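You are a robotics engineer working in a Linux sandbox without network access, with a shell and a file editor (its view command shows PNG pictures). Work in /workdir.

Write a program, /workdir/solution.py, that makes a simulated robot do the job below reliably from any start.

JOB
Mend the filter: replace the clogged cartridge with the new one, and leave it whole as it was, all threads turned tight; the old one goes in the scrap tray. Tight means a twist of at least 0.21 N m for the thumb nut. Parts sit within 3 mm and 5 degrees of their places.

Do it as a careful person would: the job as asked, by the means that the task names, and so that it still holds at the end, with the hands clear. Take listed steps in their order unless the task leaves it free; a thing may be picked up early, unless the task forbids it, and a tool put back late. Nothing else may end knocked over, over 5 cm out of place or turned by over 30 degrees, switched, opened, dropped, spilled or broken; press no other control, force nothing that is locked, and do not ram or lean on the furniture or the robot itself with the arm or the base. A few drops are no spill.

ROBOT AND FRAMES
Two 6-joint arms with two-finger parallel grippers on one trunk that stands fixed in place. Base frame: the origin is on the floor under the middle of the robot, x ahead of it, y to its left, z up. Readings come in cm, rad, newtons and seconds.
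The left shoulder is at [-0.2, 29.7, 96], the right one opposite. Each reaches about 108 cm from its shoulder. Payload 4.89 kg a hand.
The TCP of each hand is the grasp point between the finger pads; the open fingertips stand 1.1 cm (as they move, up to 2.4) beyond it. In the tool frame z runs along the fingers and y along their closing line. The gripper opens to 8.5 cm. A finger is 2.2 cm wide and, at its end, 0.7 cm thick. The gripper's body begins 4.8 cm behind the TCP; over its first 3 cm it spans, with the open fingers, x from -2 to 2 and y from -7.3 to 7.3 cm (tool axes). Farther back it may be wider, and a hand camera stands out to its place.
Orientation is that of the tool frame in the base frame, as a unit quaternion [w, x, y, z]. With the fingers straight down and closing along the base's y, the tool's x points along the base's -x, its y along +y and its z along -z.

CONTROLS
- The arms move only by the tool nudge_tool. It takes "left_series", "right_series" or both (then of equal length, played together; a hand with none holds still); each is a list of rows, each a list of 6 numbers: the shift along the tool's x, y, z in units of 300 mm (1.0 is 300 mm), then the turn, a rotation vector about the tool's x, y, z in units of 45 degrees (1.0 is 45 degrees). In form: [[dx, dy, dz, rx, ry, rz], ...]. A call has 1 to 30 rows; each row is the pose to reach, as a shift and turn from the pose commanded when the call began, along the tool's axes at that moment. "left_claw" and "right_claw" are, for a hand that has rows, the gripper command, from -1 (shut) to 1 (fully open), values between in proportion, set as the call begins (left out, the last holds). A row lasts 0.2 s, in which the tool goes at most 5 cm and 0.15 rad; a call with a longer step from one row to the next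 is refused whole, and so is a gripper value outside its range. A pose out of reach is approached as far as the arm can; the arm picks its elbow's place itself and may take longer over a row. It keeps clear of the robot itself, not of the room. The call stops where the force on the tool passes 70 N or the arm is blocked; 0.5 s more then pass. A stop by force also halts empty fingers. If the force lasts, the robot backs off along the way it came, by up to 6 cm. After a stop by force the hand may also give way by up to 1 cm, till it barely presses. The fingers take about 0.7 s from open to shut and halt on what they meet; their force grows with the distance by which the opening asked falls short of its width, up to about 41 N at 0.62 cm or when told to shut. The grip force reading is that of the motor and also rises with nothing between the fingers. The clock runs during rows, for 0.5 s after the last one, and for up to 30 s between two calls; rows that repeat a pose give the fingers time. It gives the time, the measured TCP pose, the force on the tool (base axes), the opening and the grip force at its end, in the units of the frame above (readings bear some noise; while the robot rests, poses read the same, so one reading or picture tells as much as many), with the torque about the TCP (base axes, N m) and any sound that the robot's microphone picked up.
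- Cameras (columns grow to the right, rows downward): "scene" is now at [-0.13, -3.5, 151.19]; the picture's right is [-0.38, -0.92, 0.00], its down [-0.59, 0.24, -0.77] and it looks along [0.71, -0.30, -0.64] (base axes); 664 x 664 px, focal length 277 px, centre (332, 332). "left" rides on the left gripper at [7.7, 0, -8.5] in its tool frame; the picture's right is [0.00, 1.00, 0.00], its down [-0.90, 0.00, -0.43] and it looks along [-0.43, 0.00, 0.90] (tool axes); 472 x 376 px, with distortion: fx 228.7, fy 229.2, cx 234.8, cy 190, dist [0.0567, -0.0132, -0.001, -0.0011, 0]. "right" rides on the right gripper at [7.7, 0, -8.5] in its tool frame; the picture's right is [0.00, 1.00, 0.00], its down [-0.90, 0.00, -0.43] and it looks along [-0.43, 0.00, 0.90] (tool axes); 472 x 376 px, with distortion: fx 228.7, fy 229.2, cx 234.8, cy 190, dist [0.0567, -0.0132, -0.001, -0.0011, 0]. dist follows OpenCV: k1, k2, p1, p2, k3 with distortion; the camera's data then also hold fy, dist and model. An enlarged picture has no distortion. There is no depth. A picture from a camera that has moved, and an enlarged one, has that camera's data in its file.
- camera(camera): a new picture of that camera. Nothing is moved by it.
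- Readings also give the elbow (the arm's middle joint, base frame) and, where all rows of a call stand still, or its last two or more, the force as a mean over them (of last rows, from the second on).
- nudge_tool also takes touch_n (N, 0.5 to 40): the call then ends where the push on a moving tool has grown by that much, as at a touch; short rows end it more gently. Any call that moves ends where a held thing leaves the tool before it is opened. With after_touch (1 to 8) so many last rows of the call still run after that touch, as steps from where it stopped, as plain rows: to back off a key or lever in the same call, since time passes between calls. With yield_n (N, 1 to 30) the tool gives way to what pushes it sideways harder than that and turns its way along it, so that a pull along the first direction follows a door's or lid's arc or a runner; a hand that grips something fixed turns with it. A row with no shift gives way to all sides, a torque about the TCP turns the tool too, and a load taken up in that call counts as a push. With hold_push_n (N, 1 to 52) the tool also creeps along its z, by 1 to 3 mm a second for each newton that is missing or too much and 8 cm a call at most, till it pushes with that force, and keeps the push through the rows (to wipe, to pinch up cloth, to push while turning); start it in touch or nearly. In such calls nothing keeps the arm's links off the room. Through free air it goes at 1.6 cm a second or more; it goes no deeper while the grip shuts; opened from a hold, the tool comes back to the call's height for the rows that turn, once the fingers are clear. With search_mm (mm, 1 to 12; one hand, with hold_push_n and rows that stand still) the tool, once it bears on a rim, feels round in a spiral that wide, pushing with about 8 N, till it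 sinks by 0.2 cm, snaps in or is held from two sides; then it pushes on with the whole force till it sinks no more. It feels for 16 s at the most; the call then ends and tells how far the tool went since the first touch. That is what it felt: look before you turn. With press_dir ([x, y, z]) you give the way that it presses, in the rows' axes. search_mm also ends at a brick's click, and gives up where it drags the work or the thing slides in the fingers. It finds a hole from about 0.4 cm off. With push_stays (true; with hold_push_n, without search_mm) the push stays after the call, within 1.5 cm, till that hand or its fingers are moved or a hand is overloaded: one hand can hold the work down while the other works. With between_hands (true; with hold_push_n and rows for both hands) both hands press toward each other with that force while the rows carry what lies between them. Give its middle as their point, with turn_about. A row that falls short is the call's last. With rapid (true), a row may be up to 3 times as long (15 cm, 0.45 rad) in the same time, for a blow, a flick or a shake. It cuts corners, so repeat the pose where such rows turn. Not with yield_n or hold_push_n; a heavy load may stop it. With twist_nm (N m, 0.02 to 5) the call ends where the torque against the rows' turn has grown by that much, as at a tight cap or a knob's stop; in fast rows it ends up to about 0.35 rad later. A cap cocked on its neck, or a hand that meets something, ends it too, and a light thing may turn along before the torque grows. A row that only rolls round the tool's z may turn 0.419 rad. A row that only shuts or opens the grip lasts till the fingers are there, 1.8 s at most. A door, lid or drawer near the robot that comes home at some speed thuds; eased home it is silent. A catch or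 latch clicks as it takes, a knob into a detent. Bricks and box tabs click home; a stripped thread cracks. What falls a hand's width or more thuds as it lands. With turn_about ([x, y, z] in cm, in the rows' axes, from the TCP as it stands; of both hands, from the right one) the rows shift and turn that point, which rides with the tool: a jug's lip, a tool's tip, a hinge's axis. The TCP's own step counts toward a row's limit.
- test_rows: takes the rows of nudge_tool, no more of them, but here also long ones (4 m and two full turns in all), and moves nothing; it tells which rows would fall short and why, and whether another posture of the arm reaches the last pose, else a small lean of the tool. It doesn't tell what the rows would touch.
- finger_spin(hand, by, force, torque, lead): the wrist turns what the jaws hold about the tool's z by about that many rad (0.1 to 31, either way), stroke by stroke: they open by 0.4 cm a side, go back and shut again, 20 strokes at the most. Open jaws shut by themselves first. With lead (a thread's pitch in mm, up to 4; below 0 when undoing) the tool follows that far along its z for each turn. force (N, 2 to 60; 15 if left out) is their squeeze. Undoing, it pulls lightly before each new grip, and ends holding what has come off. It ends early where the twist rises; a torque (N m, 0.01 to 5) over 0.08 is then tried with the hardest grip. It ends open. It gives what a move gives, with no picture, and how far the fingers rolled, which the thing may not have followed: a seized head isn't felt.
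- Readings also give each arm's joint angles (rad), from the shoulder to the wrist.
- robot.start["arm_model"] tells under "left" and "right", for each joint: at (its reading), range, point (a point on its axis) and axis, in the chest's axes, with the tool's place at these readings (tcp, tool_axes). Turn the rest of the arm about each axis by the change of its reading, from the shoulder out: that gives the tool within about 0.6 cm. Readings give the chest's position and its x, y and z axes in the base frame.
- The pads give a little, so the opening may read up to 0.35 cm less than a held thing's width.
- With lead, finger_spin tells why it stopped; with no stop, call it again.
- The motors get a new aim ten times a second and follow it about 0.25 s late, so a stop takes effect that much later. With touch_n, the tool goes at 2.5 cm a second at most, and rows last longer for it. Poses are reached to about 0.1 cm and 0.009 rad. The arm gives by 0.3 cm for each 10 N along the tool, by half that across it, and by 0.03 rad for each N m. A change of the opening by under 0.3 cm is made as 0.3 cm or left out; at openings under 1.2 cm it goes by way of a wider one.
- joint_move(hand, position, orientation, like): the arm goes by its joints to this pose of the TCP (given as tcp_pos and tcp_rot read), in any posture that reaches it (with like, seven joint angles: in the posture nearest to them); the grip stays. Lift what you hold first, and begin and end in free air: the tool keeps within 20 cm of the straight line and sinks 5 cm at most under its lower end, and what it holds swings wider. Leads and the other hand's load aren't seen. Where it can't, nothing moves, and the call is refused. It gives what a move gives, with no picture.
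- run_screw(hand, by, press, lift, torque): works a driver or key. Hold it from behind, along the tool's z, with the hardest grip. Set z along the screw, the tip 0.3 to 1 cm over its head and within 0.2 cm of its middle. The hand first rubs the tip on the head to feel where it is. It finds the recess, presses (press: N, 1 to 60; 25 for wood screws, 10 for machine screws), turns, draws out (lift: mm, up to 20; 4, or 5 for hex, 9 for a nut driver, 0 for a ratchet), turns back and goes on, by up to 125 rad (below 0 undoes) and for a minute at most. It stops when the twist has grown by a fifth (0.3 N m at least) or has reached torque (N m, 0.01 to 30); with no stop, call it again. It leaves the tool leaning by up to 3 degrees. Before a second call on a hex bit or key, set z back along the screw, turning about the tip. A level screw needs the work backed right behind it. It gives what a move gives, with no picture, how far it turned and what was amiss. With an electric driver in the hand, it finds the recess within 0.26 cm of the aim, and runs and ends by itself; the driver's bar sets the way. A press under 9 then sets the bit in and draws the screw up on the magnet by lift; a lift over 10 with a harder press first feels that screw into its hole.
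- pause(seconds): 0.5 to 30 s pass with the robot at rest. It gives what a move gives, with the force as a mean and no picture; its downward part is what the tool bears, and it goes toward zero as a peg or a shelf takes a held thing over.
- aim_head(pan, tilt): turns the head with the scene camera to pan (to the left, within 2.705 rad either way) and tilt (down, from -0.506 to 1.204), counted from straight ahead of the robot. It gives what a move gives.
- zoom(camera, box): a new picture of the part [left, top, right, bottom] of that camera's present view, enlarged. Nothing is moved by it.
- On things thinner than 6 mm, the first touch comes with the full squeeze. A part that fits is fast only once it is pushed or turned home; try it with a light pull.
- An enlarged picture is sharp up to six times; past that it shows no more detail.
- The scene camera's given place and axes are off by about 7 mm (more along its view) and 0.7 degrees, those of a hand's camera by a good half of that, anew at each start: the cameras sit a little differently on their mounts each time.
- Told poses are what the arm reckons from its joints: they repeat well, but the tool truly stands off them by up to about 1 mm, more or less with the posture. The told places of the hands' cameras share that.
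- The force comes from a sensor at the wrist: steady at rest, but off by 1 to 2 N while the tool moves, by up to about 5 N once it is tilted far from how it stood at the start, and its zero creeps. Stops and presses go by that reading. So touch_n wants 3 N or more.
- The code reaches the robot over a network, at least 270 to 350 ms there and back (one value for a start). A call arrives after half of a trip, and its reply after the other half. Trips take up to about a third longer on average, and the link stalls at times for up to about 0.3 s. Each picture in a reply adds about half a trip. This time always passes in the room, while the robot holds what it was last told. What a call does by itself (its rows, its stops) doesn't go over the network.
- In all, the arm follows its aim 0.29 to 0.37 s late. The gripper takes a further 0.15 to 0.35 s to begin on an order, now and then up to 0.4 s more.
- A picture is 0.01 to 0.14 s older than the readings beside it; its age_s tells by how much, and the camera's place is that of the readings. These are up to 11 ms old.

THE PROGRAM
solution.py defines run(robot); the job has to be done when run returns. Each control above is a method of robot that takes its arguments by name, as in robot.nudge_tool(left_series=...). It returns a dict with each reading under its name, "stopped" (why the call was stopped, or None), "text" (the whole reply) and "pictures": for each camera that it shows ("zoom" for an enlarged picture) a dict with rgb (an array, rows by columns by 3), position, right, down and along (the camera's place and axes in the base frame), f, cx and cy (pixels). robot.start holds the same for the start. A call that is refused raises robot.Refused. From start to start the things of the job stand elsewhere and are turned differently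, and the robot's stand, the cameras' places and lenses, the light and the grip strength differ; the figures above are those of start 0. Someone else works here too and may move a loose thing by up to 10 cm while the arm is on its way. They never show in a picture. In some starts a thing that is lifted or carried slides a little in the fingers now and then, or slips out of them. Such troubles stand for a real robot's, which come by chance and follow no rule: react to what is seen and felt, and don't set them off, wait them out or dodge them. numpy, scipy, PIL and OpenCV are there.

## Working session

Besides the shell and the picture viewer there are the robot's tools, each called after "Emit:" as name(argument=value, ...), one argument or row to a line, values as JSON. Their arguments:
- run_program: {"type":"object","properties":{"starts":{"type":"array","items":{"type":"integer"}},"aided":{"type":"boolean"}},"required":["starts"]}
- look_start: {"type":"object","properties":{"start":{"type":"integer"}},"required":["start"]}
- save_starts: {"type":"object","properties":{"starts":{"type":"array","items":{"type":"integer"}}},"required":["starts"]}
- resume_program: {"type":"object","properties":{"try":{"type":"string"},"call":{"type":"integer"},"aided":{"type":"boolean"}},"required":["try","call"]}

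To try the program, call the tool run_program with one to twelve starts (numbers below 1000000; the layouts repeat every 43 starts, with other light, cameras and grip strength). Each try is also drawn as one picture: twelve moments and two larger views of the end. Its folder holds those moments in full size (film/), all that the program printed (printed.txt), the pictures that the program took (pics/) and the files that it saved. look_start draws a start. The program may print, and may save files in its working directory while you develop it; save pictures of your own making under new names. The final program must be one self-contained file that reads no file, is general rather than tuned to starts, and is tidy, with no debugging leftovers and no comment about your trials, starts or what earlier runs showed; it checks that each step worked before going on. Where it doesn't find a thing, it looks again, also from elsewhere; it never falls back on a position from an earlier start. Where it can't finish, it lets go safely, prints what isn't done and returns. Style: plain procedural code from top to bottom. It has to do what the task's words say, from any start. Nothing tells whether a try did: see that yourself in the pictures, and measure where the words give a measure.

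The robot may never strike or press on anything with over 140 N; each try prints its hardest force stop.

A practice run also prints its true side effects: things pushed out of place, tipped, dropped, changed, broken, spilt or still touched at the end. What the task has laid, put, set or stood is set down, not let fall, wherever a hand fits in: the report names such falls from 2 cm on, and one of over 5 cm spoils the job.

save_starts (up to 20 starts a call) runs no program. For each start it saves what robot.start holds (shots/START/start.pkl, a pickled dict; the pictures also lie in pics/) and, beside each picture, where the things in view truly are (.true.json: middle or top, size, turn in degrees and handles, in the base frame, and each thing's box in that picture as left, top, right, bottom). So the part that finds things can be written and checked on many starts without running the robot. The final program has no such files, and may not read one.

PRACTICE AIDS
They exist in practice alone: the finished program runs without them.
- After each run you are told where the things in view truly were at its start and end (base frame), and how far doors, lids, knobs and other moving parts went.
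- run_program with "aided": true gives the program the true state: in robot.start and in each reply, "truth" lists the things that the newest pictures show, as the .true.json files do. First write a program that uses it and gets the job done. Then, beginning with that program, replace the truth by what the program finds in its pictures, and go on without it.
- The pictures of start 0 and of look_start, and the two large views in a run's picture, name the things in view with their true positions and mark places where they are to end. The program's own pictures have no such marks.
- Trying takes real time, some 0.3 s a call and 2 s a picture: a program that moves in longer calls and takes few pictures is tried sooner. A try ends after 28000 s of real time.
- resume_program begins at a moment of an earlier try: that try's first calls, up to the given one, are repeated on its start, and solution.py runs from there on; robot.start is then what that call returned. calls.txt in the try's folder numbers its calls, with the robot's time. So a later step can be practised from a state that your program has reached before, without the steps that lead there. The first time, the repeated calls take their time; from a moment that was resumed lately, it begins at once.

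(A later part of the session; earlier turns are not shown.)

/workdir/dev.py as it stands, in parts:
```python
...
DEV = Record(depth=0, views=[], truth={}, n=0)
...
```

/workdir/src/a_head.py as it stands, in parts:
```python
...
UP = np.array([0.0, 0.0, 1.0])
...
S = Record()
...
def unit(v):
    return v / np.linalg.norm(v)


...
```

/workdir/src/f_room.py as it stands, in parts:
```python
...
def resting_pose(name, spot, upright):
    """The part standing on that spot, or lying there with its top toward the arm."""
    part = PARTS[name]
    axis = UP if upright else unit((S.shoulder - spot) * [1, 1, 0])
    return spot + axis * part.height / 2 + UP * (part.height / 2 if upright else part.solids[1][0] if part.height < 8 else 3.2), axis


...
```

```bash
cd /workdir && cat src/g_move.py src/h_find.py
```

```text
# ---------------------------------------------------------------- moving and looking

def tool_pose(hand='right'):
    w, x, y, z = S.reply[hand + '_tcp_rot']
    return np.array(S.reply[hand + '_tcp_pos'], float), Rotation.from_quat([x, y, z, w]).as_matrix()


def opening_now():
    return S.reply['right_grip_width']


def force_now():
    return np.array(S.reply.get('right_mean force', S.reply['right_force']), float)


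def send(rows, hand='right', opening=None, **limits):
    """Plays rows of shifts (cm) and turns (rad). Returns why they stopped, or None."""
    scaled = (np.array(rows, float) / ([30] * 3 + [np.pi / 4] * 3)).tolist()
    if opening is not None:
        limits[hand + '_claw'] = float(np.clip(opening / 8.5 * 2 - 1, -1, 1))
    try:
        S.reply = S.robot.nudge_tool(**{hand + '_series': scaled}, **limits)
    except S.robot.Refused as refusal:
        raise Trouble(f'a move was refused ({refusal})')
    if S.held is not None and (opening_now() < S.held.width - 0.9 or 'held thing left' in (S.reply['stopped'] or '')):
        lose_hold()
    return S.reply['stopped']


def lose_hold():
    name, S.held = S.held.name, None
    raise Trouble(f'the {name} slipped out of the fingers')


def move(position, axes, step=4.0, hand='right', opening=None, touch=None):
    """Goes straight to the pose. With touch it may end there, and tells whether it did."""
    start = tool_pose(hand)
    if touch:
        step = max(step, np.linalg.norm(position - start[0]) / 19.5)
    poses = poses_between(start, (position, axes), step)
    for first in range(0, len(poses), 20):
        origin, frame = poses[first - 1] if first else start
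        rows = [[*(p - origin) @ frame, *Rotation.from_matrix(frame.T @ r).as_rotvec()] for p, r in poses[first:first + 20]]
        rows += rows[-1:] * 2 * (first + 20 >= len(poses))
        stopped = send(rows, hand, opening, **({'touch_n': touch} if touch else {}))
        if stopped and not touch:
            raise Trouble(f'the arm was stopped ({stopped})')
        if stopped:
            return True
    return False


def shift(offset, step=2.0, touch=None):
    position, axes = tool_pose()
    return move(position + offset, axes, step, touch=touch)


def set_opening(opening):
    send([[0] * 6] * 3, opening=opening)


def roll_hand(angle, sink=0.0, **limits):
    """Rolls the hand about its own axis and lets it sink along it."""
    count = int(abs(angle) / 0.4) + 1
    rows = [[0, 0, sink * k / count, 0, 0, angle * k / count] for k in range(1, count + 1)]
    return send(rows + rows[-1:] * 2, **limits)


def travel(position, axes, opening=None):
    """Goes to the pose by a way that keeps the hand and its load clear of everything known."""
    start, end = tool_pose(), (position, axes)
    width = max(opening or 0, opening_now())
    load = None if S.held is None else placed(outline(PARTS[S.held.name])[::2], S.held.top, S.held.axis)
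    need = min(1.8, room([start, end], width, load=load) - 0.2)
    ways = [[end]]
    for lift, back in sorted(((a, b) for a in range(0, 33, 4) for b in (0, 6, 12, 20)), key=sum):
        height = max(start[0][2], position[2]) + lift
        ways.append([(within_reach(np.array([p[0] - back, p[1], height]), r), r) for p, r in (start, end)] + [end])
    for way in ways:
        poses = [pose for a, b in zip([start] + way, way) for pose in poses_between(a, b, 2.0)]
        if min(spare_reach(*pose) for pose in poses) > 0.2 and room(poses, width, load=load) >= need:
            break
    else:
        raise Trouble('there is no clear way for the hand')
    for pose in way:
        if pose is end or np.linalg.norm(pose[0] - tool_pose()[0]) > 0.5 or not np.allclose(pose[1], tool_pose()[1], atol=0.03):
            move(*pose, 4.0 if S.held is None else 3.0, opening=opening)


def look(point=None, size=None, at_load=False):
    """A picture from the right hand, enlarged to about that many cm round the point."""
    position, axes = tool_pose()
    whole = np.array(S.camera.size, float)
    centre, half = whole / 2, whole / 2
    if point is not None:
        seen = S.camera.axes @ ((point - position) @ axes - S.camera.eye)
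        half = np.clip(size * S.camera.f / max(seen[2], 1), 32, half[1]) * whole / whole[1]
        centre = np.clip(S.camera.f * seen[:2] / max(seen[2], 1) + S.camera.middle, half, whole - half)
    box = [int(round(value)) for value in (*(centre - half), *(centre + half))]
    view = make_view(S.robot.zoom(camera='right', box=box)['pictures']['zoom'])
    for piece in finger_pieces(opening_now()):
        paint(view.blind, view, piece @ axes.T + position)
    if S.held is not None and not at_load:
        paint(view.blind, view, placed(outline(PARTS[S.held.name]) * 1.05, S.held.top, S.held.axis) @ axes.T + position)
    return view


def look_from(position, point=None, size=None, axes=DOWN):
    travel(within_reach(np.array(position, float), axes), axes, 8.5 if S.held is None else None)
    return look(point, size)


# ---------------------------------------------------------------- knowing where things are

def overview(x, ys, height=44):
    """Whole pictures of the bench from high above."""
    position = tool_pose()[0]
    ys = sorted(ys, reverse=bool(position[1] > np.mean(ys)))
    views = []
    for y in ys:
        spot = within_reach(np.array([x, y, S.bench + height]), DOWN)
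        if S.leaflet is None:
            move(spot, DOWN, opening=8.5)
            views.append(look())
        else:
            views.append(look_from(spot))
    return views


def calibrate():
    """Looks at the filter from all round and feels its top, for the camera's mount and the bench's height."""
    shape = filter_shape(S.stack)
    first = look_from(S.foot + [-6, 0, 30], S.foot + 14 * UP, 6.5)
    guess = S.foot + best_shift([first], shape, S.foot, UP, grid(*np.eye(3)[:2], 3, 0.08))
    views = [first] + [look_from(guess + [-2, side, 25], guess + 14 * UP, 5) for side in (8, -8)]
    views += [look_from(guess + 20.5 * UP, guess + 15 * UP, 3.5, DOWN @ turn(roll * UP)) for roll in (1.75, 0, -1.75)]
    fit = fit_mount(views, shape, guess)
    if fit is None:
        raise Trouble('the pictures of the filter disagree')
    move(fit[1] + 20.5 * UP, DOWN, opening=0)
    set_opening(0)
    if not shift(-4.5 * UP, 0.2, touch=3.5):
        raise Trouble('the top of the nut was not felt')
    bench = tool_pose()[0][2] - fingertip(0) - PARTS['thumb nut'].seat
    shift(3 * UP)
    fit = fit_mount(views, shape, np.append(fit[1][:2], bench))
    if fit is None:
        raise Trouble('the felt top of the nut is not where it was seen')
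    S.mount, S.foot = fit
    S.bench = bench


def survey():
    """Finds the filter, the bench's edge, the leaflet, the tray and the board."""
    for x, ys in ((70, (-58, -34, -10)), (62, (-65, -45, -22, 0)), (78, (-50, -28, -6))):
        S.leaflet = None
        views = overview(x, ys)
        S.foot = find_filter_foot(views)
        if S.foot is not None:
            S.front, leaflet = find_front_edge(views), find_leaflet(views)
            if S.front is not None and leaflet is not None:
                S.leaflet = leaflet
                break
    else:
        raise Trouble('the filter and its bench were not found')
    calibrate()
    for view in views:
        correct_view(view, S.mount)
    S.front, S.leaflet, S.base_yaw = find_front_edge(views), find_leaflet(views), find_base_yaw(views)
    S.tray, S.board = fit_box(views, 'brass', TRAY_SIZE), fit_box(views, 'green', BOARD_SIZE)
    S.first_views = views


def fit_filter(view, reach):
    """Corrects the filter's place from a picture. Tells whether it was found within that reach."""
    shape, slack = filter_shape(S.stack), [0.4, 0.4, 0.02, 0.002, 0.002, 0.002]
    guess = S.foot + best_shift([view], shape, S.foot, UP, grid(*np.eye(3)[:2], reach, max(0.06, reach / 85)))
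    foot, _, share = fit_rims([view], shape, guess, UP, slack)
    if share > 0.45:
        S.foot = np.append(foot[:2], S.bench)
    return share > 0.45


def refind_filter():
    """Looks for the filter from above when it is not where it stood."""
    shift(within_reach(np.append(tool_pose()[0][:2], S.bench + 34), DOWN) - tool_pose()[0])
    for offset in ([-2, 0, 34], [2, 9, 34], [2, -9, 34]):
        view = look_from(S.foot + offset, S.foot + 8 * UP, 17)
        if fit_filter(view, 12):
            S.base_yaw = find_base_yaw([view])
            return
    raise Trouble('the filter was not found')


def colour_share(view, name, top, axis):
    """How much of the part's top face, or of its side when it lies, has the part's colour."""
    part = PARTS[name]
    radius = 0.8 * part.solids[0][0]
    pixels = project(view, placed(circle(radius, 0 if axis[2] > 0.7 else -part.holds[0][0], 24), top, axis))
    return sample(colour_mask(view, part.colour).astype(np.float32), pixels)[is_clear(view, pixels)].sum() / 24


def seat_error(view, name):
    """How far over its seat the part sits on the rod, or None if it isn't there."""
    part = PARTS[name]
    fits = [fit_rims([view], part, S.foot + (part.seat + rise) * UP, UP, [0.06, 0.06, 0.3, 0.02, 0.02, 0.02])
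            for rise in (0, 0.35, THREAD_LENGTH)]
    top, axis, share = max(fits, key=lambda fit: fit[2])
    there = share > 0.4 and flat_distance(top, S.foot) < 0.3 and colour_share(view, name, top, axis) > 0.4
    return top[2] - S.bench - part.seat if there else None


def look_at_filter(name):
    seat = PARTS[name].seat
    return look_from(S.foot + max(seat + 6, 20.5) * UP, S.foot + (seat - 2) * UP, 5.5)


def look_closely(name, place):
    """The part's pose from two close pictures of the place, or None."""
    size = PARTS[name].height * 0.6 + 4.5
    for ahead, height in ((1, 24), (-6, 28)):
        x = min(place[0] + ahead, S.leaflet[0] - 2)
        views = [look_from([x, place[1] + side, S.bench + height], place, size) for side in (-7, 7)]
        pose = fit_part(views, name, place)
        if pose is not None:
            return pose
    return None


def search(name, views):
    """Looks closely at the patches in these pictures that may be the part."""
    patches = [blob for view in views for blob in part_patches(view, name)[0] if 4 < blob.area < 150]
    tried = []
    for blob in sorted(patches, key=lambda blob: -blob.area):
        if len(tried) < 4 and all(flat_distance(blob.place, place) > 4 for place in tried):
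            tried.append(blob.place)
            pose = look_closely(name, blob.place)
            if pose is not None:
                return pose
    return None


def locate(name):
    """Makes sure that the part's pose is known, on the rod or elsewhere."""
    if name in S.stack:
        S.poses[name] = S.foot + (PARTS[name].seat + S.nut_rise * (name == 'thumb nut')) * UP, UP
    if name in S.poses:
        return
    view = look_at_filter(name)
    error = seat_error(view, name)
    if error is not None and (error < 0.25 or name == 'thumb nut'):
        S.stack.append(name)
        S.nut_rise = error if name == 'thumb nut' else S.nut_rise
        return locate(name)
    for ahead, height in ((8, 40), (16, 34), (0, 44)):
        pose = search(name, overview(S.front + ahead, S.foot[1] + np.array([-34, -11, 11, 32]), height))
        if pose is not None:
            S.poses[name] = pose
            return
    raise Trouble(f'the {name} was not found')


def find_tray():
    """Measures the tray afresh from above it, and looks over the bench if it isn't there."""
    for _ in range(2):
        if S.tray is not None:
            spot = np.append(S.tray[:2], S.bench)
            tray = fit_box([look_from(spot + [-4, -6, 28])], 'brass', TRAY_SIZE)
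            if tray is not None:
                S.tray = tray
                return
        S.tray = None
        S.tray = fit_box(overview(S.front, S.foot[1] + np.array([-15, 15, 35])), 'brass', TRAY_SIZE)
    raise Trouble('the scrap tray was not found')


def check_hold():
    """Measures how the held part lies in the fingers."""
    grip, (position, axes) = S.held, tool_pose()
    part, top, axis = PARTS[grip.name], position + axes @ grip.top, axes @ grip.axis
    view = look(top - axis * part.height * 0.3, 2.4 + 0.3 * part.height, at_load=True)
    pads = position + axes @ (1.5 * UP)
    fits = []
    for slant in np.radians([0, 8, -8, 16, -16, 26, -26, 38, -38]):
        tip = turn(slant * axes[:, 1])
        guess = pads + tip @ (top - pads)
        guess += best_shift([view], part, guess, tip @ axis, grid(axes[:, 0], axes[:, 2], 1.4, 0.07))
        fits.append(fit_rims([view], part, guess, tip @ axis, [0.4, 0.05, 0.4, 0.01, 0.1, 0.01], frame=axes))
        if fits[-1][2] > 0.55:
            break
    seen_top, seen_axis, share = max(fits, key=lambda fit: fit[2])
    if share < 0.35:
        raise Trouble(f'the {grip.name} cannot be made out in the fingers')
    grip.top, grip.axis = (seen_top - position) @ axes, seen_axis @ axes
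```

```bash
cd /workdir && cat src/i_task.py dev.py
```

```text
# ---------------------------------------------------------------- taking and setting down

def approach(position, axes):
    """The last centimetres to a pose, in stages so that each takes out the error of the one before."""
    for back in (0.8, 0.0):
        if move(position - back * axes[:, 2], axes, 0.45, touch=6):
            shift(-3 * axes[:, 2])
            raise Trouble('the fingers met something on the way in')
    if np.linalg.norm(tool_pose()[0] - position) > 0.08:
        move(position, axes)


def close_on(name, width):
    set_opening(0)
    if abs(opening_now() - width + 0.1) > 0.45:
        set_opening(width + 2)
        raise Trouble(f'the fingers did not close on the {name}')


def take(name, hand, end):
    """Checks that the part is still there, grips it and lifts it clear."""
    part, (top, axis), on_rod = PARTS[name], end, name in S.stack
    position, axes = hand_pose(hand.grip, top, axis, hand.spin)
    back = max(4.5, (S.bench + ROD_TOP + 3 - position[2]) / -axes[2, 2] if on_rod and name != 'thumb nut' else 0)
    travel(within_reach(position - back * axes[:, 2], axes), axes, 8.5)
    view = look(top - axis * part.height * 0.25, 4.5 + 0.1 * part.height)
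    del S.poses[name]
    if on_rod:
        before = S.foot
        if not fit_filter(view, 0.8):
            refind_filter()
            raise Trouble('the filter has moved')
        top = top + S.foot - before
    else:
        guess = top + best_shift([view], part, top, axis, grid(*np.eye(3)[:2], 1.0, 0.06))
        top, axis, share = fit_rims([view], part, guess, axis, [0.3, 0.3, 0.04, 0.015, 0.015, 0.015])
        if share < 0.4 or colour_share(view, name, top, axis) < 0.4:
            raise Trouble(f'the {name} is no longer where it was')
    set_opening(hand.opening)
    approach(*hand_pose(hand.grip, top, axis, hand.spin))
    close_on(name, hand.grip.width)
    position, axes = tool_pose()
    S.held = Record(name=name, top=(top - position) @ axes * [1, 0, 1], axis=axis @ axes, width=hand.grip.width)
    if on_rod:
        lift_off_rod()
    elif shift(4 * UP, 0.5, touch=10):
        raise Trouble(f'the {name} is caught on something')


def lift_off_rod():
    name = S.held.name
    S.stack.remove(name)
    position, axes = tool_pose()
    bottom = (position + axes @ S.held.top)[2] - PARTS[name].height
    if shift((S.bench + ROD_TOP + 2 - bottom) * UP, 0.5, touch=12):
        move(position, axes, 0.5, touch=6)
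        let_go()
        S.stack.append(name)
        raise Trouble(f'the {name} does not come off')


def let_go():
    width, S.held = S.held.width, None
    set_opening(width + 1.1)


def set_down(spots, upright=True):
    """Lowers the held part onto one of the spots until it rests there, and lets go."""
    name = S.held.name
    check_hold()
    landing = best_landing(S.held, spots, upright)
    if landing is None:
        raise Trouble(f'there is no place for the {name}')
    position, axes = hand_pose(S.held, landing.top, landing.axis, landing.hand.spin)
    travel(position + 4 * UP, axes)
    check_hold()
    position, axes = hand_pose(S.held, landing.top, landing.axis, landing.hand.spin)
    if move(position + 0.7 * UP, axes, 0.4, touch=4) or not move(position - 0.8 * UP, axes, 0.12, touch=3.5):
        shift(3 * UP)
        raise Trouble(f'the {name} did not meet the bench where it should')
    position, axes = tool_pose()
    top = np.append((position + axes @ S.held.top)[:2], landing.top[2])
    let_go()
    S.poses[name] = top, landing.axis
    set_opening(landing.hand.opening)
    shift(-4 * axes[:, 2])


def transfer(name, spots):
    """Stands the part on one of the spots. Where no grip allows that, lays it where one will. Tells whether it stands."""
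    if S.held is None:
        locate(name)
        plan = plan_transfer(name, spots, True) or plan_transfer(name, free_spots(name), False)
        if plan is None:
            del S.poses[name]
            raise Trouble(f'the hand cannot get at the {name}')
        take(name, plan.hand, plan.end)
    if best_landing(S.held, spots, True) is not None:
        set_down(spots)
        return True
    set_down(free_spots(name), best_landing(S.held, free_spots(name), True) is not None)
    return False


def straight_hand(name):
    """The way to take the part along its axis, where it stands upright enough for that."""
    top, axis = S.poses[name]
    return best_hand(nominal_grip(name, PARTS[name].holds[0], 0), top, axis) if axis[2] > 0.9 else None


def stand_ready(name):
    """Sees to it that the part stands on the bench where a hand from above can take it."""
    for _ in range(4):
        if S.held is None:
            locate(name)
            if name not in S.stack and straight_hand(name) is not None:
                return
        transfer(name, free_spots(name))
    raise Trouble(f'the {name} could not be stood up')


# ---------------------------------------------------------------- the steps of the job

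def find_new_cartridge():
    pose = search('new cartridge', S.first_views) if S.first_views else None
    S.first_views = []
    if pose is not None:
        S.poses['new cartridge'] = pose
    stand_ready('new cartridge')


def reach_for_nut(roll):
    """Brings the open fingers round the nut on the rod, with the wrist at that roll."""
    if not fit_filter(look_at_filter('thumb nut'), 1.5):
        refind_filter()
        raise Trouble('the filter has moved')
    position = S.foot + (PARTS['thumb nut'].seat + S.nut_rise + 0.9) * UP
    roll_hand(roll - S.reply['right_joint angles'][6], opening=5.0)
    approach(position, swing(tool_pose()[1][:, 2], -UP) @ tool_pose()[1])


def unscrew():
    """Undoes the nut stroke by stroke until a light pull lifts it, and keeps it in the fingers."""
    name, stroke = 'thumb nut', 5.6
    reach_for_nut(stroke / 2)
    for _ in range(16):
        close_on(name, 3.2)
        rise = min(LEAD * stroke / (2 * np.pi), THREAD_LENGTH + 0.1 - S.nut_rise)
        if roll_hand(-stroke, -rise):
            raise Trouble('the hand was stopped while undoing the nut')
        S.nut_rise += rise
        if S.nut_rise > THREAD_LENGTH - 0.2:
            before = force_now()[2]
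            roll_hand(0, -0.3)
            if force_now()[2] > before - 2.5:
                S.held = nominal_grip(name, PARTS[name].holds[0], 0)
                S.poses.pop(name, None)
                return lift_off_rod()
            roll_hand(0, 0.3)
        set_opening(4.0)
        roll_hand(stroke)
    raise Trouble('the nut does not come off')


def remove_nut():
    if S.held is None:
        locate('thumb nut')
        if 'thumb nut' in S.stack:
            del S.poses['thumb nut']
            unscrew()
    stand_ready('thumb nut')


def in_tray(name):
    top, axis = S.poses[name]
    middle = top - axis * PARTS[name].height / 2
    return max(box_gaps(middle[None], TRAY_SIZE, *S.tray)[:2]) < -2 and middle[2] < S.bench + 4.3


def scrap_old_cartridge():
    name = 'old cartridge'
    for _ in range(4):
        find_tray()
        if S.held is None:
            if name in S.poses and name not in S.stack:
                pose = look_closely(name, S.poses[name][0] - 3 * S.poses.pop(name)[1])
                S.poses.update({name: pose} if pose else {})
            locate(name)
            if in_tray(name):
                return
        floor = np.append(S.tray[:2], S.bench + 0.4)
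        transfer(name, [floor, floor + 1.5 * unit((S.shoulder - floor) * [1, 1, 0])])
    raise Trouble('the old cartridge did not get into the tray')


def lower_onto_rod():
    """Brings the held part over the rod, lowers it to its seat by feel and lets go."""
    name = S.held.name
    part = PARTS[name]
    seat = part.seat + THREAD_LENGTH * (name == 'thumb nut')

    def over(height, offset=0.0):
        return hand_pose(S.held, S.foot + offset + height * UP, UP)

    entry = ROD_TOP + part.height
    side = np.array([0, 8 * np.sign(tool_pose()[0][1] - S.foot[1] + 1e-6), 0])
    position, axes = over(entry + 2.2, side)
    travel(within_reach(position, axes), axes)
    if not fit_filter(look(S.foot + 9 * UP, 8), 1.5):
        refind_filter()
        raise Trouble('the filter has moved')
    check_hold()
    if S.held.axis[2] > -np.cos(0.25) or not 0 < S.held.top[2] < 1.8 or abs(S.held.top[0]) > 0.9:
        set_down(free_spots(name))
        raise Trouble(f'the {name} slid in the fingers and is taken afresh')
    move(*over(entry + 2.0), 2.0)
    check_hold()
    stages = [entry + 1.0, entry + 0.3] + [ROD_TOP + 2.7, ROD_TOP + 2.1] * (name == 'bowl') + [seat + 0.8] * (name != 'thumb nut')
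    touched = any(move(*over(height), 0.3, touch=5) for height in stages)
    for touch in (4, 7, 10):
        if touched:
            shift(np.clip(0.015 * force_now() * [1, 1, 0], -0.1, 0.1))
        position, axes = tool_pose()
        height = (position + axes @ S.held.top)[2] - S.bench
        touched = shift((seat - 0.5 - height) * UP, 0.12, touch=touch)
        position, axes = tool_pose()
        error = (position + axes @ S.held.top)[2] - S.bench - seat
        if error < 0.3:
            break
    if error > 0.3 or not touched:
        shift((entry + 2 - seat - error) * UP, 0.5, touch=15)
        raise Trouble(f'the {name} stopped {error:.1f} cm over its seat')
    let_go()
    S.stack.append(name)
    S.nut_rise = THREAD_LENGTH
    shift(max(3, S.bench + ROD_TOP + 3.5 - position[2]) * UP)


def mount(name):
    """Puts the part on the rod and checks by eye that it sits there."""
    if S.held is None:
        locate(name)
        if name not in S.stack:
            stand_ready(name)
            take(name, straight_hand(name), S.poses[name])
    if S.held is not None:
        lower_onto_rod()
    S.poses.pop(name, None)
    view = look_at_filter(name)
    fit_filter(view, 0.8)
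    error = seat_error(view, name)
    if error is None or error > 0.25 + THREAD_LENGTH * (name == 'thumb nut'):
        S.stack.remove(name)
        raise Trouble(f'the {name} is not seated')


def final_twist():
    """Turns the nut on in small steps. Returns the highest twist that it bore at rest."""
    set_opening(4.0)
    roll_hand(-1.0 - S.reply['right_joint angles'][6])
    zeros = [S.reply['right_wrist_torque'][2]]
    for _ in range(2):
        roll_hand(0)
        zeros.append(S.reply['right_wrist_torque'][2])
    close_on('thumb nut', 3.2)
    twists = [0.0, 0.0]
    for _ in range(36):
        roll_hand(0.05 if twists[-1] < 0.32 else 0)
        twists.append(S.reply['right_wrist_torque'][2] - np.mean(zeros))
        if min(twists[-2:]) > 0.3:
            break
    return np.minimum(twists[1:], twists[:-1]).max()


def tighten():
    """Runs the nut down stroke by stroke, turns it tight and checks by eye that it is down."""
    name, stroke, twist = 'thumb nut', 5.6, 0.0
    mount(name)
    reach_for_nut(-stroke / 2)
    for _ in range(14):
        close_on(name, 3.2)
        sink = min(LEAD * stroke / (2 * np.pi), S.nut_rise)
        stopped = roll_hand(stroke, sink, twist_nm=0.12)
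        S.nut_rise -= sink
        if stopped:
            twist = final_twist()
        set_opening(4.0)
        if twist > 0.25:
            break
        roll_hand(-stroke / 2 - S.reply['right_joint angles'][6])
    set_opening(6.0)
    shift(4 * UP)
    error = seat_error(look_at_filter(name), name)
    if error is None:
        S.stack.remove(name)
        raise Trouble('the nut is not on the rod')
    S.nut_rise = max(error, 0)
    if twist < 0.25 or error > 0.25:
        raise Trouble(f'the nut stands {error:.1f} cm high at a twist of {twist:.2f} N m')
    print(f'The thumb nut is tight at {twist:.2f} N m.')


def back_off():
    """Takes the hand up and clear after a trouble, open unless it carries a part."""
    if S.held is None:
        set_opening(min(opening_now() + 1.5, 8.5))
    position, axes = tool_pose()
    rise = ROD_TOP + 4 + (0 if S.held is None else PARTS[S.held.name].height) + S.bench - position[2]
    if rise > 0 and S.leaflet is not None:
        move(within_reach(position + min(rise, 14) * UP, axes), axes, 0.5, touch=15)


def persist(step, *arguments):
    """Does a step, and starts it again after a trouble."""
    for tries_left in range(7, -1, -1):
        try:
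            if tries_left < 7:
                back_off()
            return step(*arguments)
        except Trouble as trouble:
            if not tries_left:
                raise
            print(f'Trouble: {trouble}; trying again.')


def clear_hands():
    """Raises both hands, and takes the left one aside."""
    for hand in ('left', 'right'):
        position, axes = tool_pose(hand)
        move(np.append(position[:2], max(position[2], S.bench + 40)), axes, hand=hand)
    move(np.array([48, 42, S.bench + 44]), DOWN, hand='left')


def withdraw():
    """Sets down what is still in the fingers and takes the hand away from the work."""
    if S.held is not None:
        persist(transfer, S.held.name, free_spots(S.held.name))
    if S.leaflet is not None:
        back_off()
        travel(within_reach(np.array([S.front - 4, S.foot[1] - 15, S.bench + 36]), DOWN), DOWN, 8.5)


def run(robot):
    S.robot, S.reply = robot, robot.start
    picture, (position, axes) = robot.start['pictures']['right'], tool_pose()
    S.camera = Record(eye=(np.array(picture['position']) - position) @ axes, f=picture['f'], size=picture['rgb'].shape[1::-1],
                      axes=np.array([picture['right'], picture['down'], picture['along']]) @ axes,
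                      middle=np.array([picture['cx'], picture['cy']]))
    S.shoulder = np.array(robot.start['chest position']) + robot.start['arm_model']['right']['point'][0]
    S.mount, S.bench, S.base_yaw, S.nut_rise = np.zeros(6), 74.0, 0.0, 0.0
    S.foot = S.front = S.leaflet = S.tray = S.board = S.held = None
    S.stack, S.poses = ['old cartridge', 'seal ring', 'bowl', 'thumb nut'], {}
    steps = [('clear the view', clear_hands),
             ('survey the bench', survey),
             ('stand the new cartridge ready', find_new_cartridge),
             ('take off the thumb nut', remove_nut),
             ('take off the bowl', stand_ready, 'bowl'),
             ('take off the seal ring', stand_ready, 'seal ring'),
             ('put the old cartridge in the tray', scrap_old_cartridge),
             ('fit the new cartridge', mount, 'new cartridge'),
             ('fit the seal ring', mount, 'seal ring'),
             ('fit the bowl', mount, 'bowl'),
             ('fit and tighten the thumb nut', tighten)]
    for number, (_, step, *arguments) in enumerate(steps):
        try:
            persist(step, *arguments)
        except Trouble as trouble:
            print(f'Giving up: {trouble}. Not done: ' + '; '.join(left[0] for left in steps[number:]) + '.')
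            break
    else:
        print('The filter is mended.')
    try:
        withdraw()
    except Trouble as trouble:
        print(f'The hand could not withdraw: {trouble}.')


# ---- dev logging
import pickle, time, functools
np.set_printoptions(precision=2, suppress=True, linewidth=200)
DEV = Record(depth=0, views=[], truth={}, n=0)
TRUE = {'thumb nut': 'thumb nut', 'bowl': 'filter bowl', 'seal ring': 'seal ring', 'old cartridge': 'clogged cartridge', 'new cartridge': 'new cartridge'}
def _short(a):
    if isinstance(a, np.ndarray): return np.array2string(a) if a.size <= 6 else 'arr'
    if isinstance(a, float): return '%.2f' % a
    if isinstance(a, (tuple, list)): return '(' + ','.join(_short(x) for x in a[:4]) + ')'
    if isinstance(a, Record): return '{' + ' '.join(k + '=' + _short(v) for k, v in vars(a).items()) + '}' if not hasattr(a, 'tones') else 'view%d' % a.n
    return str(a)[:60]
def _log(*a): print('%6.1f' % S.reply['clock'], ' ' * DEV.depth, *a, flush=True)
def _trace(name, before=True):
    f = globals()[name]
    def g(*a, **k):
        t = time.process_time()
        if before: _log('>', name, *[_short(x) for x in a])
        DEV.depth += before
        try: r = f(*a, **k)
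        finally: DEV.depth -= before
        if not before or r is not None: _log('=', name, *([_short(x) for x in a if isinstance(x, str)] if not before else []), _short(r), '%.1fs' % (time.process_time() - t))
        return r
    globals()[name] = g
for _n in 'survey calibrate refind_filter look_closely search find_tray take lift_off_rod set_down transfer stand_ready unscrew lower_onto_rod mount final_twist tighten back_off withdraw'.split(): _trace(_n)
for _n in 'fit_mount seat_error plan_transfer fit_part fit_box colour_share'.split(): _trace(_n, False)
_fit_rims = fit_rims
def fit_rims(views, shape, top, axis, *a, **k):
    r = _fit_rims(views, shape, top, axis, *a, **k)
    DEV.share = r[2]
    for v in views: DEV.views[v.n]['fits'].append((vars(shape), r[0], r[1], r[2]))
    return r
_make_view = make_view
def make_view(p):
    v = _make_view(p); v.n = len(DEV.views)
    DEV.views.append(dict(pic={k: x for k, x in p.items() if k != 'rgb'}, png=cv2.imencode('.png', p['rgb'])[1], fits=[], clock=S.reply['clock'], tool=tool_pose(), opening=opening_now(),
        state={k: (dict(x) if k == 'poses' else list(x) if k == 'stack' else Record(**vars(x)) if k == 'held' and x else x) for k, x in vars(S).items() if k not in ('robot', 'reply', 'first_views')}, truth=dict(DEV.last)))
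    return v
def _true(name):
    t = DEV.last.get(name)
    return 'true %s tilt %s' % (t['centre'], t['tilt']) if t else ''
_check_hold = check_hold
def check_hold():
    a, b = S.held.top.copy(), S.held.axis.copy()
    try: _check_hold()
    finally:
        p, R = tool_pose()
        _log('hold view%d' % (len(DEV.views) - 1), S.held.name, S.held.top, 'd', S.held.top - a, 'tilt', np.degrees(S.held.axis[:2]), 'd%.1f' % np.degrees(angle_between(b, S.held.axis)), 'share %.2f w %.2f' % (DEV.share, opening_now()), p + R @ (S.held.top - S.held.axis * PARTS[S.held.name].height / 2), _true(TRUE[S.held.name]))
_fit_filter = fit_filter
def fit_filter(view, reach):
    a = S.foot; r = _fit_filter(view, reach)
    _log('filter view%d' % view.n, r, S.foot, 'd', (S.foot - a)[:2], 'share %.2f' % DEV.share, _true('filter base')); return r
_send = send
def send(rows, hand='right', opening=None, **k):
    try: return _send(rows, hand, opening, **k)
    finally:
        r = S.reply
        if r['stopped'] or k or 'sound' in r['text'] or 'thud' in r['text'] or DEV.verbose:
            extra = [l[:90] for l in r['text'].split('\n') if not l.startswith(('left_', 'right_', 'chest', 'head', 'clock'))]
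            _log('send', len(rows), k, tool_pose()[0], 'F', force_now(), 'Tz', r['right_wrist_torque'][2], 'w', opening_now(), extra or '')
DEV.verbose = False
class _Robot:
    def __init__(self, r): self.r = r
    def __getattr__(self, n):
        f = getattr(self.r, n)
        if n != 'zoom': return f
        def g(**k):
            r = f(**k); DEV.last = {t['name']: t for t in r.get('truth', []) if 'centre' in t}; return r
        return g
_run = run
def run(robot):
    DEV.last = {}
    try: _run(_Robot(robot))
    finally:
        _log('state', {k: _short(getattr(S, k)) for k in ('bench', 'front', 'leaflet', 'tray', 'board', 'base_yaw', 'mount')}, 'cpu %.0f' % time.process_time())
        pickle.dump(DEV.views, open('views.pkl', 'wb'))
```

Emit:
run_program(
  starts=[0],
  aided=true,
)

```text
start 0: the program crashed; ended at 226 s after 94 calls; force stops 0; side effects: none; picture: runs/021_start0/film.png
truly, at the start (base frame, cm): filter base middle [79.9, -26.8, 81.7], turned -105.0 degrees; new cartridge middle [78.1, -55.9, 78.5], turned 3.0 degrees; seal ring middle [79.9, -26.8, 85.3], turned -105.0 degrees; filter bowl middle [79.9, -26.8, 83.0], turned -105.0 degrees; thumb nut middle [79.9, -26.8, 89.0], turned -105.0 degrees; clogged cartridge middle [79.9, -26.8, 81.3], turned -105.0 degrees; scrap tray top [85.3, 4.5, 74.4], turned -110.0 degrees; cartridge board middle [73.9, -57.4, 75.0], turned -91.0 degrees; scrap tray middle [85.3, 4.5, 75.7], turned -110.0 degrees
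truly, at the end (base frame, cm): filter base middle [79.9, -26.8, 81.7], turned -105.0 degrees; seal ring middle [79.9, -26.8, 85.3], turned -105.0 degrees; filter bowl middle [77.3, -11.3, 79.0], turned -90.0 degrees; clogged cartridge middle [79.9, -26.8, 81.3], turned -105.0 degrees; scrap tray top [85.3, 4.5, 74.4], turned -110.0 degrees; scrap tray middle [85.3, 4.5, 75.7], turned -110.0 degrees; coolant filter leaflet middle [97.9, -32.2, 87.3], turned -89.0 degrees; punch board middle [92.0, -18.8, 53.2], turned -90.0 degrees; spares carton middle [102.8, -27.8, 118.5], turned -94.0 degrees
1.09] d [-0.04 -0.04  0.05] tilt [0.06 0.14] d0.1 share 0.79 w 3.08 [ 79.93 -26.75  96.28] true [79.9, -26.8, 96.3] tilt 0
 213.6     hold view16 bowl [ 0.   -0.04  1.08] d [ 0.06 -0.   -0.01] tilt [0.19 0.17] d0.1 share 0.80 w 3.08 [ 77.2  -11.36  83.06] true [77.2, -11.4, 83.1] tilt 0
 217.3     send 11 {'touch_n': 4} [ 77.33 -11.24  85.89] F [-0.56 -0.08 -1.2 ] Tz 0.01 w 3.08 ["right joints allow a turn about the tool's z of: [2.967, -2.967]"]
 220.2     send 15 {'touch_n': 3.5} [ 77.31 -11.24  85.12] F [-0.2 -0.3 -0.3] Tz -0.01 w 3.08 ["right joints allow a turn about the tool's z of: [2.967, -2.967]", 'stopped in row 10 (right hand): the force on the tool changed by as much as was asked; the']
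 226.0   = transfer True 0.7s
 226.0  > stand_ready seal ring
 226.0   > transfer seal ring ([ 86.29 -64.25  73.99],[ 79.29 -70.25  73.99],[ 80.29 -79.25  73.99])
 226.0  state {'bench': '73.99', 'front': '65.79', 'leaflet': '[ 88.35 -32.25   0.01]', 'tray': '[85.59  4.83  1.21]', 'board': '[ 73.9  -57.52   1.56]', 'base_yaw': '1.07', 'mount': '[ 0.29  0.05 -0.29 -0.   -0.    0.01]'} cpu 7
Traceback (most recent call last):
  File "solution.py", line 1463, in run
    try: _run(_Robot(robot))
         ~~~~^^^^^^^^^^^^^^^
  File "solution.py", line 1380, in run
    persist(step, *arguments)
    ~~~~~~~^^^^^^^^^^^^^^^^^^
  File "solution.py", line 1333, in persist
    return step(*arguments)
  File "solution.py", line 1410, in g
    try: r = f(*a, **k)
             ~^^^^^^^^^
  File "solution.py", line 1132, in stand_ready
    transfer(name, free_spots(name))
    ~~~~~~~~^^^^^^^^^^^^^^^^^^^^^^^^
  File "solution.py", line 1410, in g
    try: r = f(*a, **k)
             ~^^^^^^^^^
  File "solution.py", line 1107, in transfer
    plan = plan_transfer(name, spots, True) or plan_transfer(name, free_spots(name), False)
           ~~~~~~~~~~~~~^^^^^^^^^^^^^^^^^^^
  File "solution.py", line 1410, in g
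    try: r = f(*a, **k)
             ~^^^^^^^^^
  File "solution.py", line 701, in plan_transfer
    ends = [(top, axis)] + [(top - part.height * axis, -axis)] * (part.two_sided and axis[2] < 0.7)
                           ~~~~~~~~~~~~~~~~~~~~~~~~~~~~~~~~~~~~^~~~~~~~~~~~~~~~~~~~~~~~~~~~~~~~~~~~
TypeError: can't multiply sequence by non-int of type 'numpy.bool'
```

```bash
cd /workdir && cut -c1-260 runs/021_start0/printed.txt | head -120
```

```text
   7.0  > survey
  15.9   > calibrate
  40.1    = fit_mount ([ 0.29  0.06 -0.3  -0.   -0.    0.01],[ 79.89 -26.75  74.  ]) 0.9s
  50.6    send 22 {'touch_n': 3.5} [ 79.96 -26.8   92.24] F [0.  0.2 0.6] Tz -0.01 w 0.0 ["right joints allow a turn about the tool's z of: [2.967, -2.967]", 'stopped in row 12 (right hand): the force on the tool changed by as much as was asked; the']
  52.4    = fit_mount ([ 0.29  0.05 -0.29 -0.   -0.    0.01],[ 79.89 -26.75  73.99]) 0.6s
  52.4   = fit_box brass [85.59  4.83  1.21] 0.1s
  52.4   = fit_box green [ 73.9  -57.52   1.56] 0.1s
  52.4  > search new cartridge (view0,view1,view2)
  52.4   > look_closely new cartridge [ 78.99 -57.53  76.49]
  60.3    = fit_part new cartridge ([ 78.14 -55.81  81.78],[ 0. -0.  1.]) 0.2s
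  60.3   = look_closely ([ 78.14 -55.81  81.78],[ 0. -0.  1.]) 0.2s
  60.3  = search ([ 78.14 -55.81  81.78],[ 0. -0.  1.]) 0.3s
  60.3  > stand_ready new cartridge
  60.3  > unscrew
  63.6   filter view11 True [ 79.9  -26.74  73.99] d [0. 0.] share 0.73 true [79.9, -26.8, 81.7] tilt 0
  70.3   send 12 {'touch_n': 6} [ 79.89 -26.79  91.56] F [ 0.02 -0.35  0.04] Tz 0.0 w 5.0 ["right joints allow a turn about the tool's z of: [0.175, -5.76]"]
  72.1   send 4 {'touch_n': 6} [ 79.85 -26.72  90.77] F [-0.04 -0.57  0.16] Tz 0.0 w 5.0 ["right joints allow a turn about the tool's z of: [0.175, -5.76]"]
 160.2   > lift_off_rod
 162.5    send 7 {'touch_n': 12} [ 79.89 -26.72  93.97] F [-0.11  0.51 -0.86] Tz -0.03 w 3.2 ["right joints allow a turn about the tool's z of: [5.76, -0.175]"]
 162.5  > stand_ready thumb nut
 162.5   > transfer thumb nut ([ 78.29 -42.25  73.99],[ 77.29 -11.25  73.99],[ 86.29 -64.25  73.99])
 162.5    > set_down ([ 78.29 -42.25  73.99],[ 77.29 -11.25  73.99],[ 86.29 -64.25  73.99])
 162.5     hold view12 thumb nut [-0.02  0.01  1.  ] d [-0.02  0.01  0.1 ] tilt [ 1.38 -0.03] d1.4 share 0.92 w 3.20 [ 79.83 -26.72  92.07] true [79.9, -26.8, 92.2] tilt 1
 173.1     hold view13 thumb nut [-0.11 -0.02  1.01] d [-0.09 -0.03  0.01] tilt [ 0.78 -0.05] d0.6 share 0.90 w 3.20 [ 78.37 -42.28  78.92] true [78.3, -42.3, 79.1] tilt 1
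 176.8     send 11 {'touch_n': 4} [ 78.19 -42.19  77.51] F [ 0.15 -0.3  -0.95] Tz -0.01 w 3.2 ["right joints allow a turn about the tool's z of: [2.967, -3.142]"]
 179.8     send 15 {'touch_n': 3.5} [ 78.22 -42.2   76.67] F [ 0.2 -0.7  0.9] Tz 0.0 w 3.2 ["right joints allow a turn about the tool's z of: [2.967, -3.142]", 'stopped in row 10 (right hand): the force on the tool changed by as much as was asked; the']
 185.4   = transfer True 0.6s
 185.4  > stand_ready bowl
 185.4   > transfer bowl ([ 77.29 -11.25  73.99],[ 86.29 -64.25  73.99],[ 79.29 -70.25  73.99])
 185.4    = plan_transfer bowl {hand={grip={name=bowl top=[0.  0.  1.1] axis=[ 0.  0. -1.] width=3.20} spin=0.00 opening=5.40 cost=1.12} end=([ 79.9  -26.74  88.09],[0. 0. 1.]) cost=1.12} 0.1s
 185.4    > take bowl {grip={name=bowl top=[0.  0.  1.1] axis=[ 0.  0. -1.] width=3.20} spin=0.00 opening=5.40 cost=1.12} ([ 79.9  -26.74  88.09],[0. 0. 1.])
 191.5     filter view14 True [ 79.89 -26.75  73.99] d [-0.   -0.01] share 0.71 true [79.9, -26.8, 81.7] tilt 0
 197.2     send 11 {'touch_n': 6} [ 79.95 -26.69  90.08] F [-0.12 -0.04  0.52] Tz 0.01 w 5.4 ["right joints allow a turn about the tool's z of: [2.967, -2.967]"]
 199.0     send 4 {'touch_n': 6} [ 79.88 -26.78  89.12] F [-0.28  0.15  0.22] Tz 0.0 w 5.4 ["right joints allow a turn about the tool's z of: [2.967, -2.967]"]
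 201.2     > lift_off_rod
 207.8      send 22 {'touch_n': 12} [ 79.87 -26.72 102.42] F [ 0.01  0.04 -1.38] Tz -0.04 w 3.08 ["right joints allow a turn about the tool's z of: [2.967, -2.967]"]
 207.8    > set_down ([ 77.29 -11.25  73.99],[ 86.29 -64.25  73.99],[ 79.29 -70.25  73.99])
 207.8     hold view15 bowl [-0.06 -0.04  1.09] d [-0.04 -0.04  0.05] tilt [0.06 0.14] d0.1 share 0.79 w 3.08 [ 79.93 -26.75  96.28] true [79.9, -26.8, 96.3] tilt 0
 213.6     hold view16 bowl [ 0.   -0.04  1.08] d [ 0.06 -0.   -0.01] tilt [0.19 0.17] d0.1 share 0.80 w 3.08 [ 77.2  -11.36  83.06] true [77.2, -11.4, 83.1] tilt 0
 217.3     send 11 {'touch_n': 4} [ 77.33 -11.24  85.89] F [-0.56 -0.08 -1.2 ] Tz 0.01 w 3.08 ["right joints allow a turn about the tool's z of: [2.967, -2.967]"]
 220.2     send 15 {'touch_n': 3.5} [ 77.31 -11.24  85.12] F [-0.2 -0.3 -0.3] Tz -0.01 w 3.08 ["right joints allow a turn about the tool's z of: [2.967, -2.967]", 'stopped in row 10 (right hand): the force on the tool changed by as much as was asked; the']
 226.0   = transfer True 0.7s
 226.0  > stand_ready seal ring
 226.0   > transfer seal ring ([ 86.29 -64.25  73.99],[ 79.29 -70.25  73.99],[ 80.29 -79.25  73.99])
 226.0  state {'bench': '73.99', 'front': '65.79', 'leaflet': '[ 88.35 -32.25   0.01]', 'tray': '[85.59  4.83  1.21]', 'board': '[ 73.9  -57.52   1.56]', 'base_yaw': '1.07', 'mount': '[ 0.29  0.05 -0.29 -0.   -0.    0.01]'} cpu 7
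Traceback (most recent call last):
  File "solution.py", line 1463, in run
    try: _run(_Robot(robot))
         ~~~~^^^^^^^^^^^^^^^
  File "solution.py", line 1380, in run
    persist(step, *arguments)
    ~~~~~~~^^^^^^^^^^^^^^^^^^
  File "solution.py", line 1333, in persist
    return step(*arguments)
  File "solution.py", line 1410, in g
    try: r = f(*a, **k)
             ~^^^^^^^^^
  File "solution.py", line 1132, in stand_ready
    transfer(name, free_spots(name))
    ~~~~~~~~^^^^^^^^^^^^^^^^^^^^^^^^
  File "solution.py", line 1410, in g
    try: r = f(*a, **k)
             ~^^^^^^^^^
  File "solution.py", line 1107, in transfer
    plan = plan_transfer(name, spots, True) or plan_transfer(name, free_spots(name), False)
           ~~~~~~~~~~~~~^^^^^^^^^^^^^^^^^^^
  File "solution.py", line 1410, in g
    try: r = f(*a, **k)
             ~^^^^^^^^^
  File "solution.py", line 701, in plan_transfer
    ends = [(top, axis)] + [(top - part.height * axis, -axis)] * (part.two_sided and axis[2] < 0.7)
                           ~~~~~~~~~~~~~~~~~~~~~~~~~~~~~~~~~~~~^~~~~~~~~~~~~~~~~~~~~~~~~~~~~~~~~~~~
TypeError: can't multiply sequence by non-int of type 'numpy.bool'
```

```bash
cd /workdir && python - <<'E'
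import re
p='src/f_room.py'; s=open(p).read()
s=s.replace("""    ends = [(top, axis)] + [(top - part.height * axis, -axis)] * (part.two_sided and axis[2] < 0.7)
""","""    ends = [(top, axis)]
    if part.two_sided and axis[2] < 0.7:
        ends.append((top - part.height * axis, -axis))
""")
s=s.replace("""    axis = UP if upright else unit((S.shoulder - spot) * [1, 1, 0])
    return spot + axis * part.height / 2 + UP * (part.height / 2 if upright else part.solids[1][0] if part.height < 8 else 3.2), axis
""","""    if upright:
        return spot + part.height * UP, UP
    axis = unit((S.shoulder - spot) * [1, 1, 0])
    return spot + axis * part.height / 2 + max(radius for radius, _, _ in part.solids) * UP, axis
""")
open(p,'w').write(s)
p='src/i_task.py'; s=open(p).read()
s=s.replace("S.stack, S.poses = ['old cartridge', 'seal ring', 'bowl', 'thumb nut'], {}","S.stack, S.poses, S.first_views = ['old cartridge', 'seal ring', 'bowl', 'thumb nut'], {}, []")
open(p,'w').write(s)
p='dev.py'; s=open(p).read()
s=s.replace("extra = [l[:90] for l in r['text'].split('\\n') if not l.startswith(('left_', 'right_', 'chest', 'head', 'clock'))]","extra = [l.replace('(right hand): ','')[:60] for l in r['text'].split('\\n') if not l.startswith(('left_', 'right_', 'chest', 'head', 'clock', 'right joints', 'left joints'))]")
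s=s.replace("        pickle.dump(DEV.views, open('views.pkl', 'wb'))","        pickle.dump(DEV.views, open('views.pkl', 'wb'))\n        print('\\n'.join(['.' * 100] * 18))")
open(p,'w').write(s)
E
cat build.sh; sh build.sh dev
```

```text
cd /workdir; cat src/*.py > solution.py; if [ "$1" = dev ]; then cat dev.py >> solution.py; fi; python -m py_compile solution.py && wc -l solution.py
1471 solution.py
```

Emit:
run_program(
  starts=[0,2],
  aided=true,
)

```text
start 0: the program ran to its end; ended at 646 s after 284 calls; force stops 0; side effects: none; picture: runs/022_start0/film.png
truly, at the start (base frame, cm): filter base middle [79.9, -26.8, 81.7], turned -105.0 degrees; new cartridge middle [78.1, -55.9, 78.5], turned 3.0 degrees; seal ring middle [79.9, -26.8, 85.3], turned -105.0 degrees; filter bowl middle [79.9, -26.8, 83.0], turned -105.0 degrees; thumb nut middle [79.9, -26.8, 89.0], turned -105.0 degrees; clogged cartridge middle [79.9, -26.8, 81.3], turned -105.0 degrees; scrap tray top [85.3, 4.5, 74.4], turned -110.0 degrees; cartridge board middle [73.9, -57.4, 75.0], turned -91.0 degrees; scrap tray middle [85.3, 4.5, 75.7], turned -110.0 degrees
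truly, at the end (base frame, cm): filter base middle [79.9, -26.8, 81.7], turned -105.0 degrees; new cartridge middle [79.8, -26.8, 81.3], turned 17.0 degrees; seal ring middle [79.9, -26.8, 85.3], turned -91.0 degrees; filter bowl middle [79.8, -26.8, 83.0], turned -105.0 degrees; thumb nut middle [79.9, -26.8, 89.0], turned 151.0 degrees; clogged cartridge middle [84.2, 3.7, 77.7], turned -75.0 degrees; scrap tray top [85.3, 4.5, 74.4], turned -110.0 degrees; cartridge board middle [73.9, -57.4, 75.0], turned -91.0 degrees; spares carton middle [102.8, -27.8, 118.5], turned -94.0 degrees
 -26.74  90.85] F [-0.07  0.08 -0.42] Tz -0.02 w 3.2 
 588.4   send 16 {'twist_nm': 0.12} [ 79.87 -26.75  90.79] F [ 1.4  0.1 -0.5] Tz -0.16 w 3.08 ['stopped in row 13 the torque grew by the amount asked; the c']
 588.4   > final_twist
 631.9   = final_twist 0.30 0.1s
 640.4   = colour_share thumb nut 1.0 0.0s
 640.4   = seat_error thumb nut 0.11 0.1s
The thumb nut is tight at 0.30 N m.
The filter is mended.
 640.4  > withdraw
 640.4   > back_off
 645.4  state {'bench': '74.00', 'front': '65.81', 'leaflet': '[ 88.46 -32.25   0.01]', 'tray': '[85.51  4.59  1.21]', 'board': '[ 73.93 -57.55  -0.01]', 'base_yaw': '1.09', 'mount': '[ 0.28  0.05 -0.29 -0.   -0.    0.01]'} cpu 14
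....................................................................................................
....................................................................................................
....................................................................................................
....................................................................................................
....................................................................................................
....................................................................................................
....................................................................................................
....................................................................................................
....................................................................................................
....................................................................................................
....................................................................................................
....................................................................................................
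....................................................................................................
....................................................................................................
....................................................................................................
....................................................................................................
....................................................................................................
....................................................................................................

start 2: the program ran to its end; ended at 413 s after 230 calls; force stops 0; side effects: cf new on the floor; picture: runs/022_start2/film.png
truly, at the start (base frame, cm): filter base middle [84.0, -30.3, 81.7], turned -104.0 degrees; new cartridge middle [82.5, -63.8, 76.3], turned 20.0 degrees; filter bowl middle [84.0, -30.3, 83.0], turned -104.0 degrees; thumb nut middle [84.0, -30.3, 89.0], turned -104.0 degrees; clogged cartridge middle [84.0, -30.3, 81.3], turned -104.0 degrees; scrap tray top [85.9, 3.7, 74.4], turned -112.0 degrees
truly, at the end (base frame, cm): filter base middle [84.0, -30.3, 81.7], turned -104.0 degrees; filter bowl middle [84.0, -30.3, 83.0], turned -104.0 degrees; thumb nut middle [84.0, -30.3, 89.0], turned -104.0 degrees; clogged cartridge middle [84.0, -30.3, 81.3], turned -104.0 degrees; scrap tray top [85.9, 3.7, 74.4], turned -112.0 degrees; cartridge board middle [82.1, -53.4, 75.0], turned -79.0 degrees
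4,view95)
 394.7   > search new cartridge (view96,view97,view98,view99)
 407.6   > search new cartridge (view100,view101,view102,view103)
Giving up: the new cartridge was not found. Not done: stand the new cartridge ready; take off the thumb nut; take off the bowl; take off the seal ring; put the old cartridge in the tray; fit the new cartridge; fit the seal ring; fit the bowl; fit and tighten the thumb nut.
 407.6  > withdraw
 407.6   > back_off
 412.6  state {'bench': '74.04', 'front': '70.79', 'leaflet': '[ 92.59 -30.34   0.01]', 'tray': '[86.25  3.9   1.19]', 'board': '[ 82.23 -53.45   1.76]', 'base_yaw': '1.30', 'mount': '[ 0.04 -0.31 -1.09 -0.    0.    0.  ]'} cpu 15
....................................................................................................
....................................................................................................
....................................................................................................
....................................................................................................
....................................................................................................
....................................................................................................
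....................................................................................................
....................................................................................................
....................................................................................................
....................................................................................................
....................................................................................................
....................................................................................................
....................................................................................................
....................................................................................................
....................................................................................................
....................................................................................................
....................................................................................................
....................................................................................................
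```

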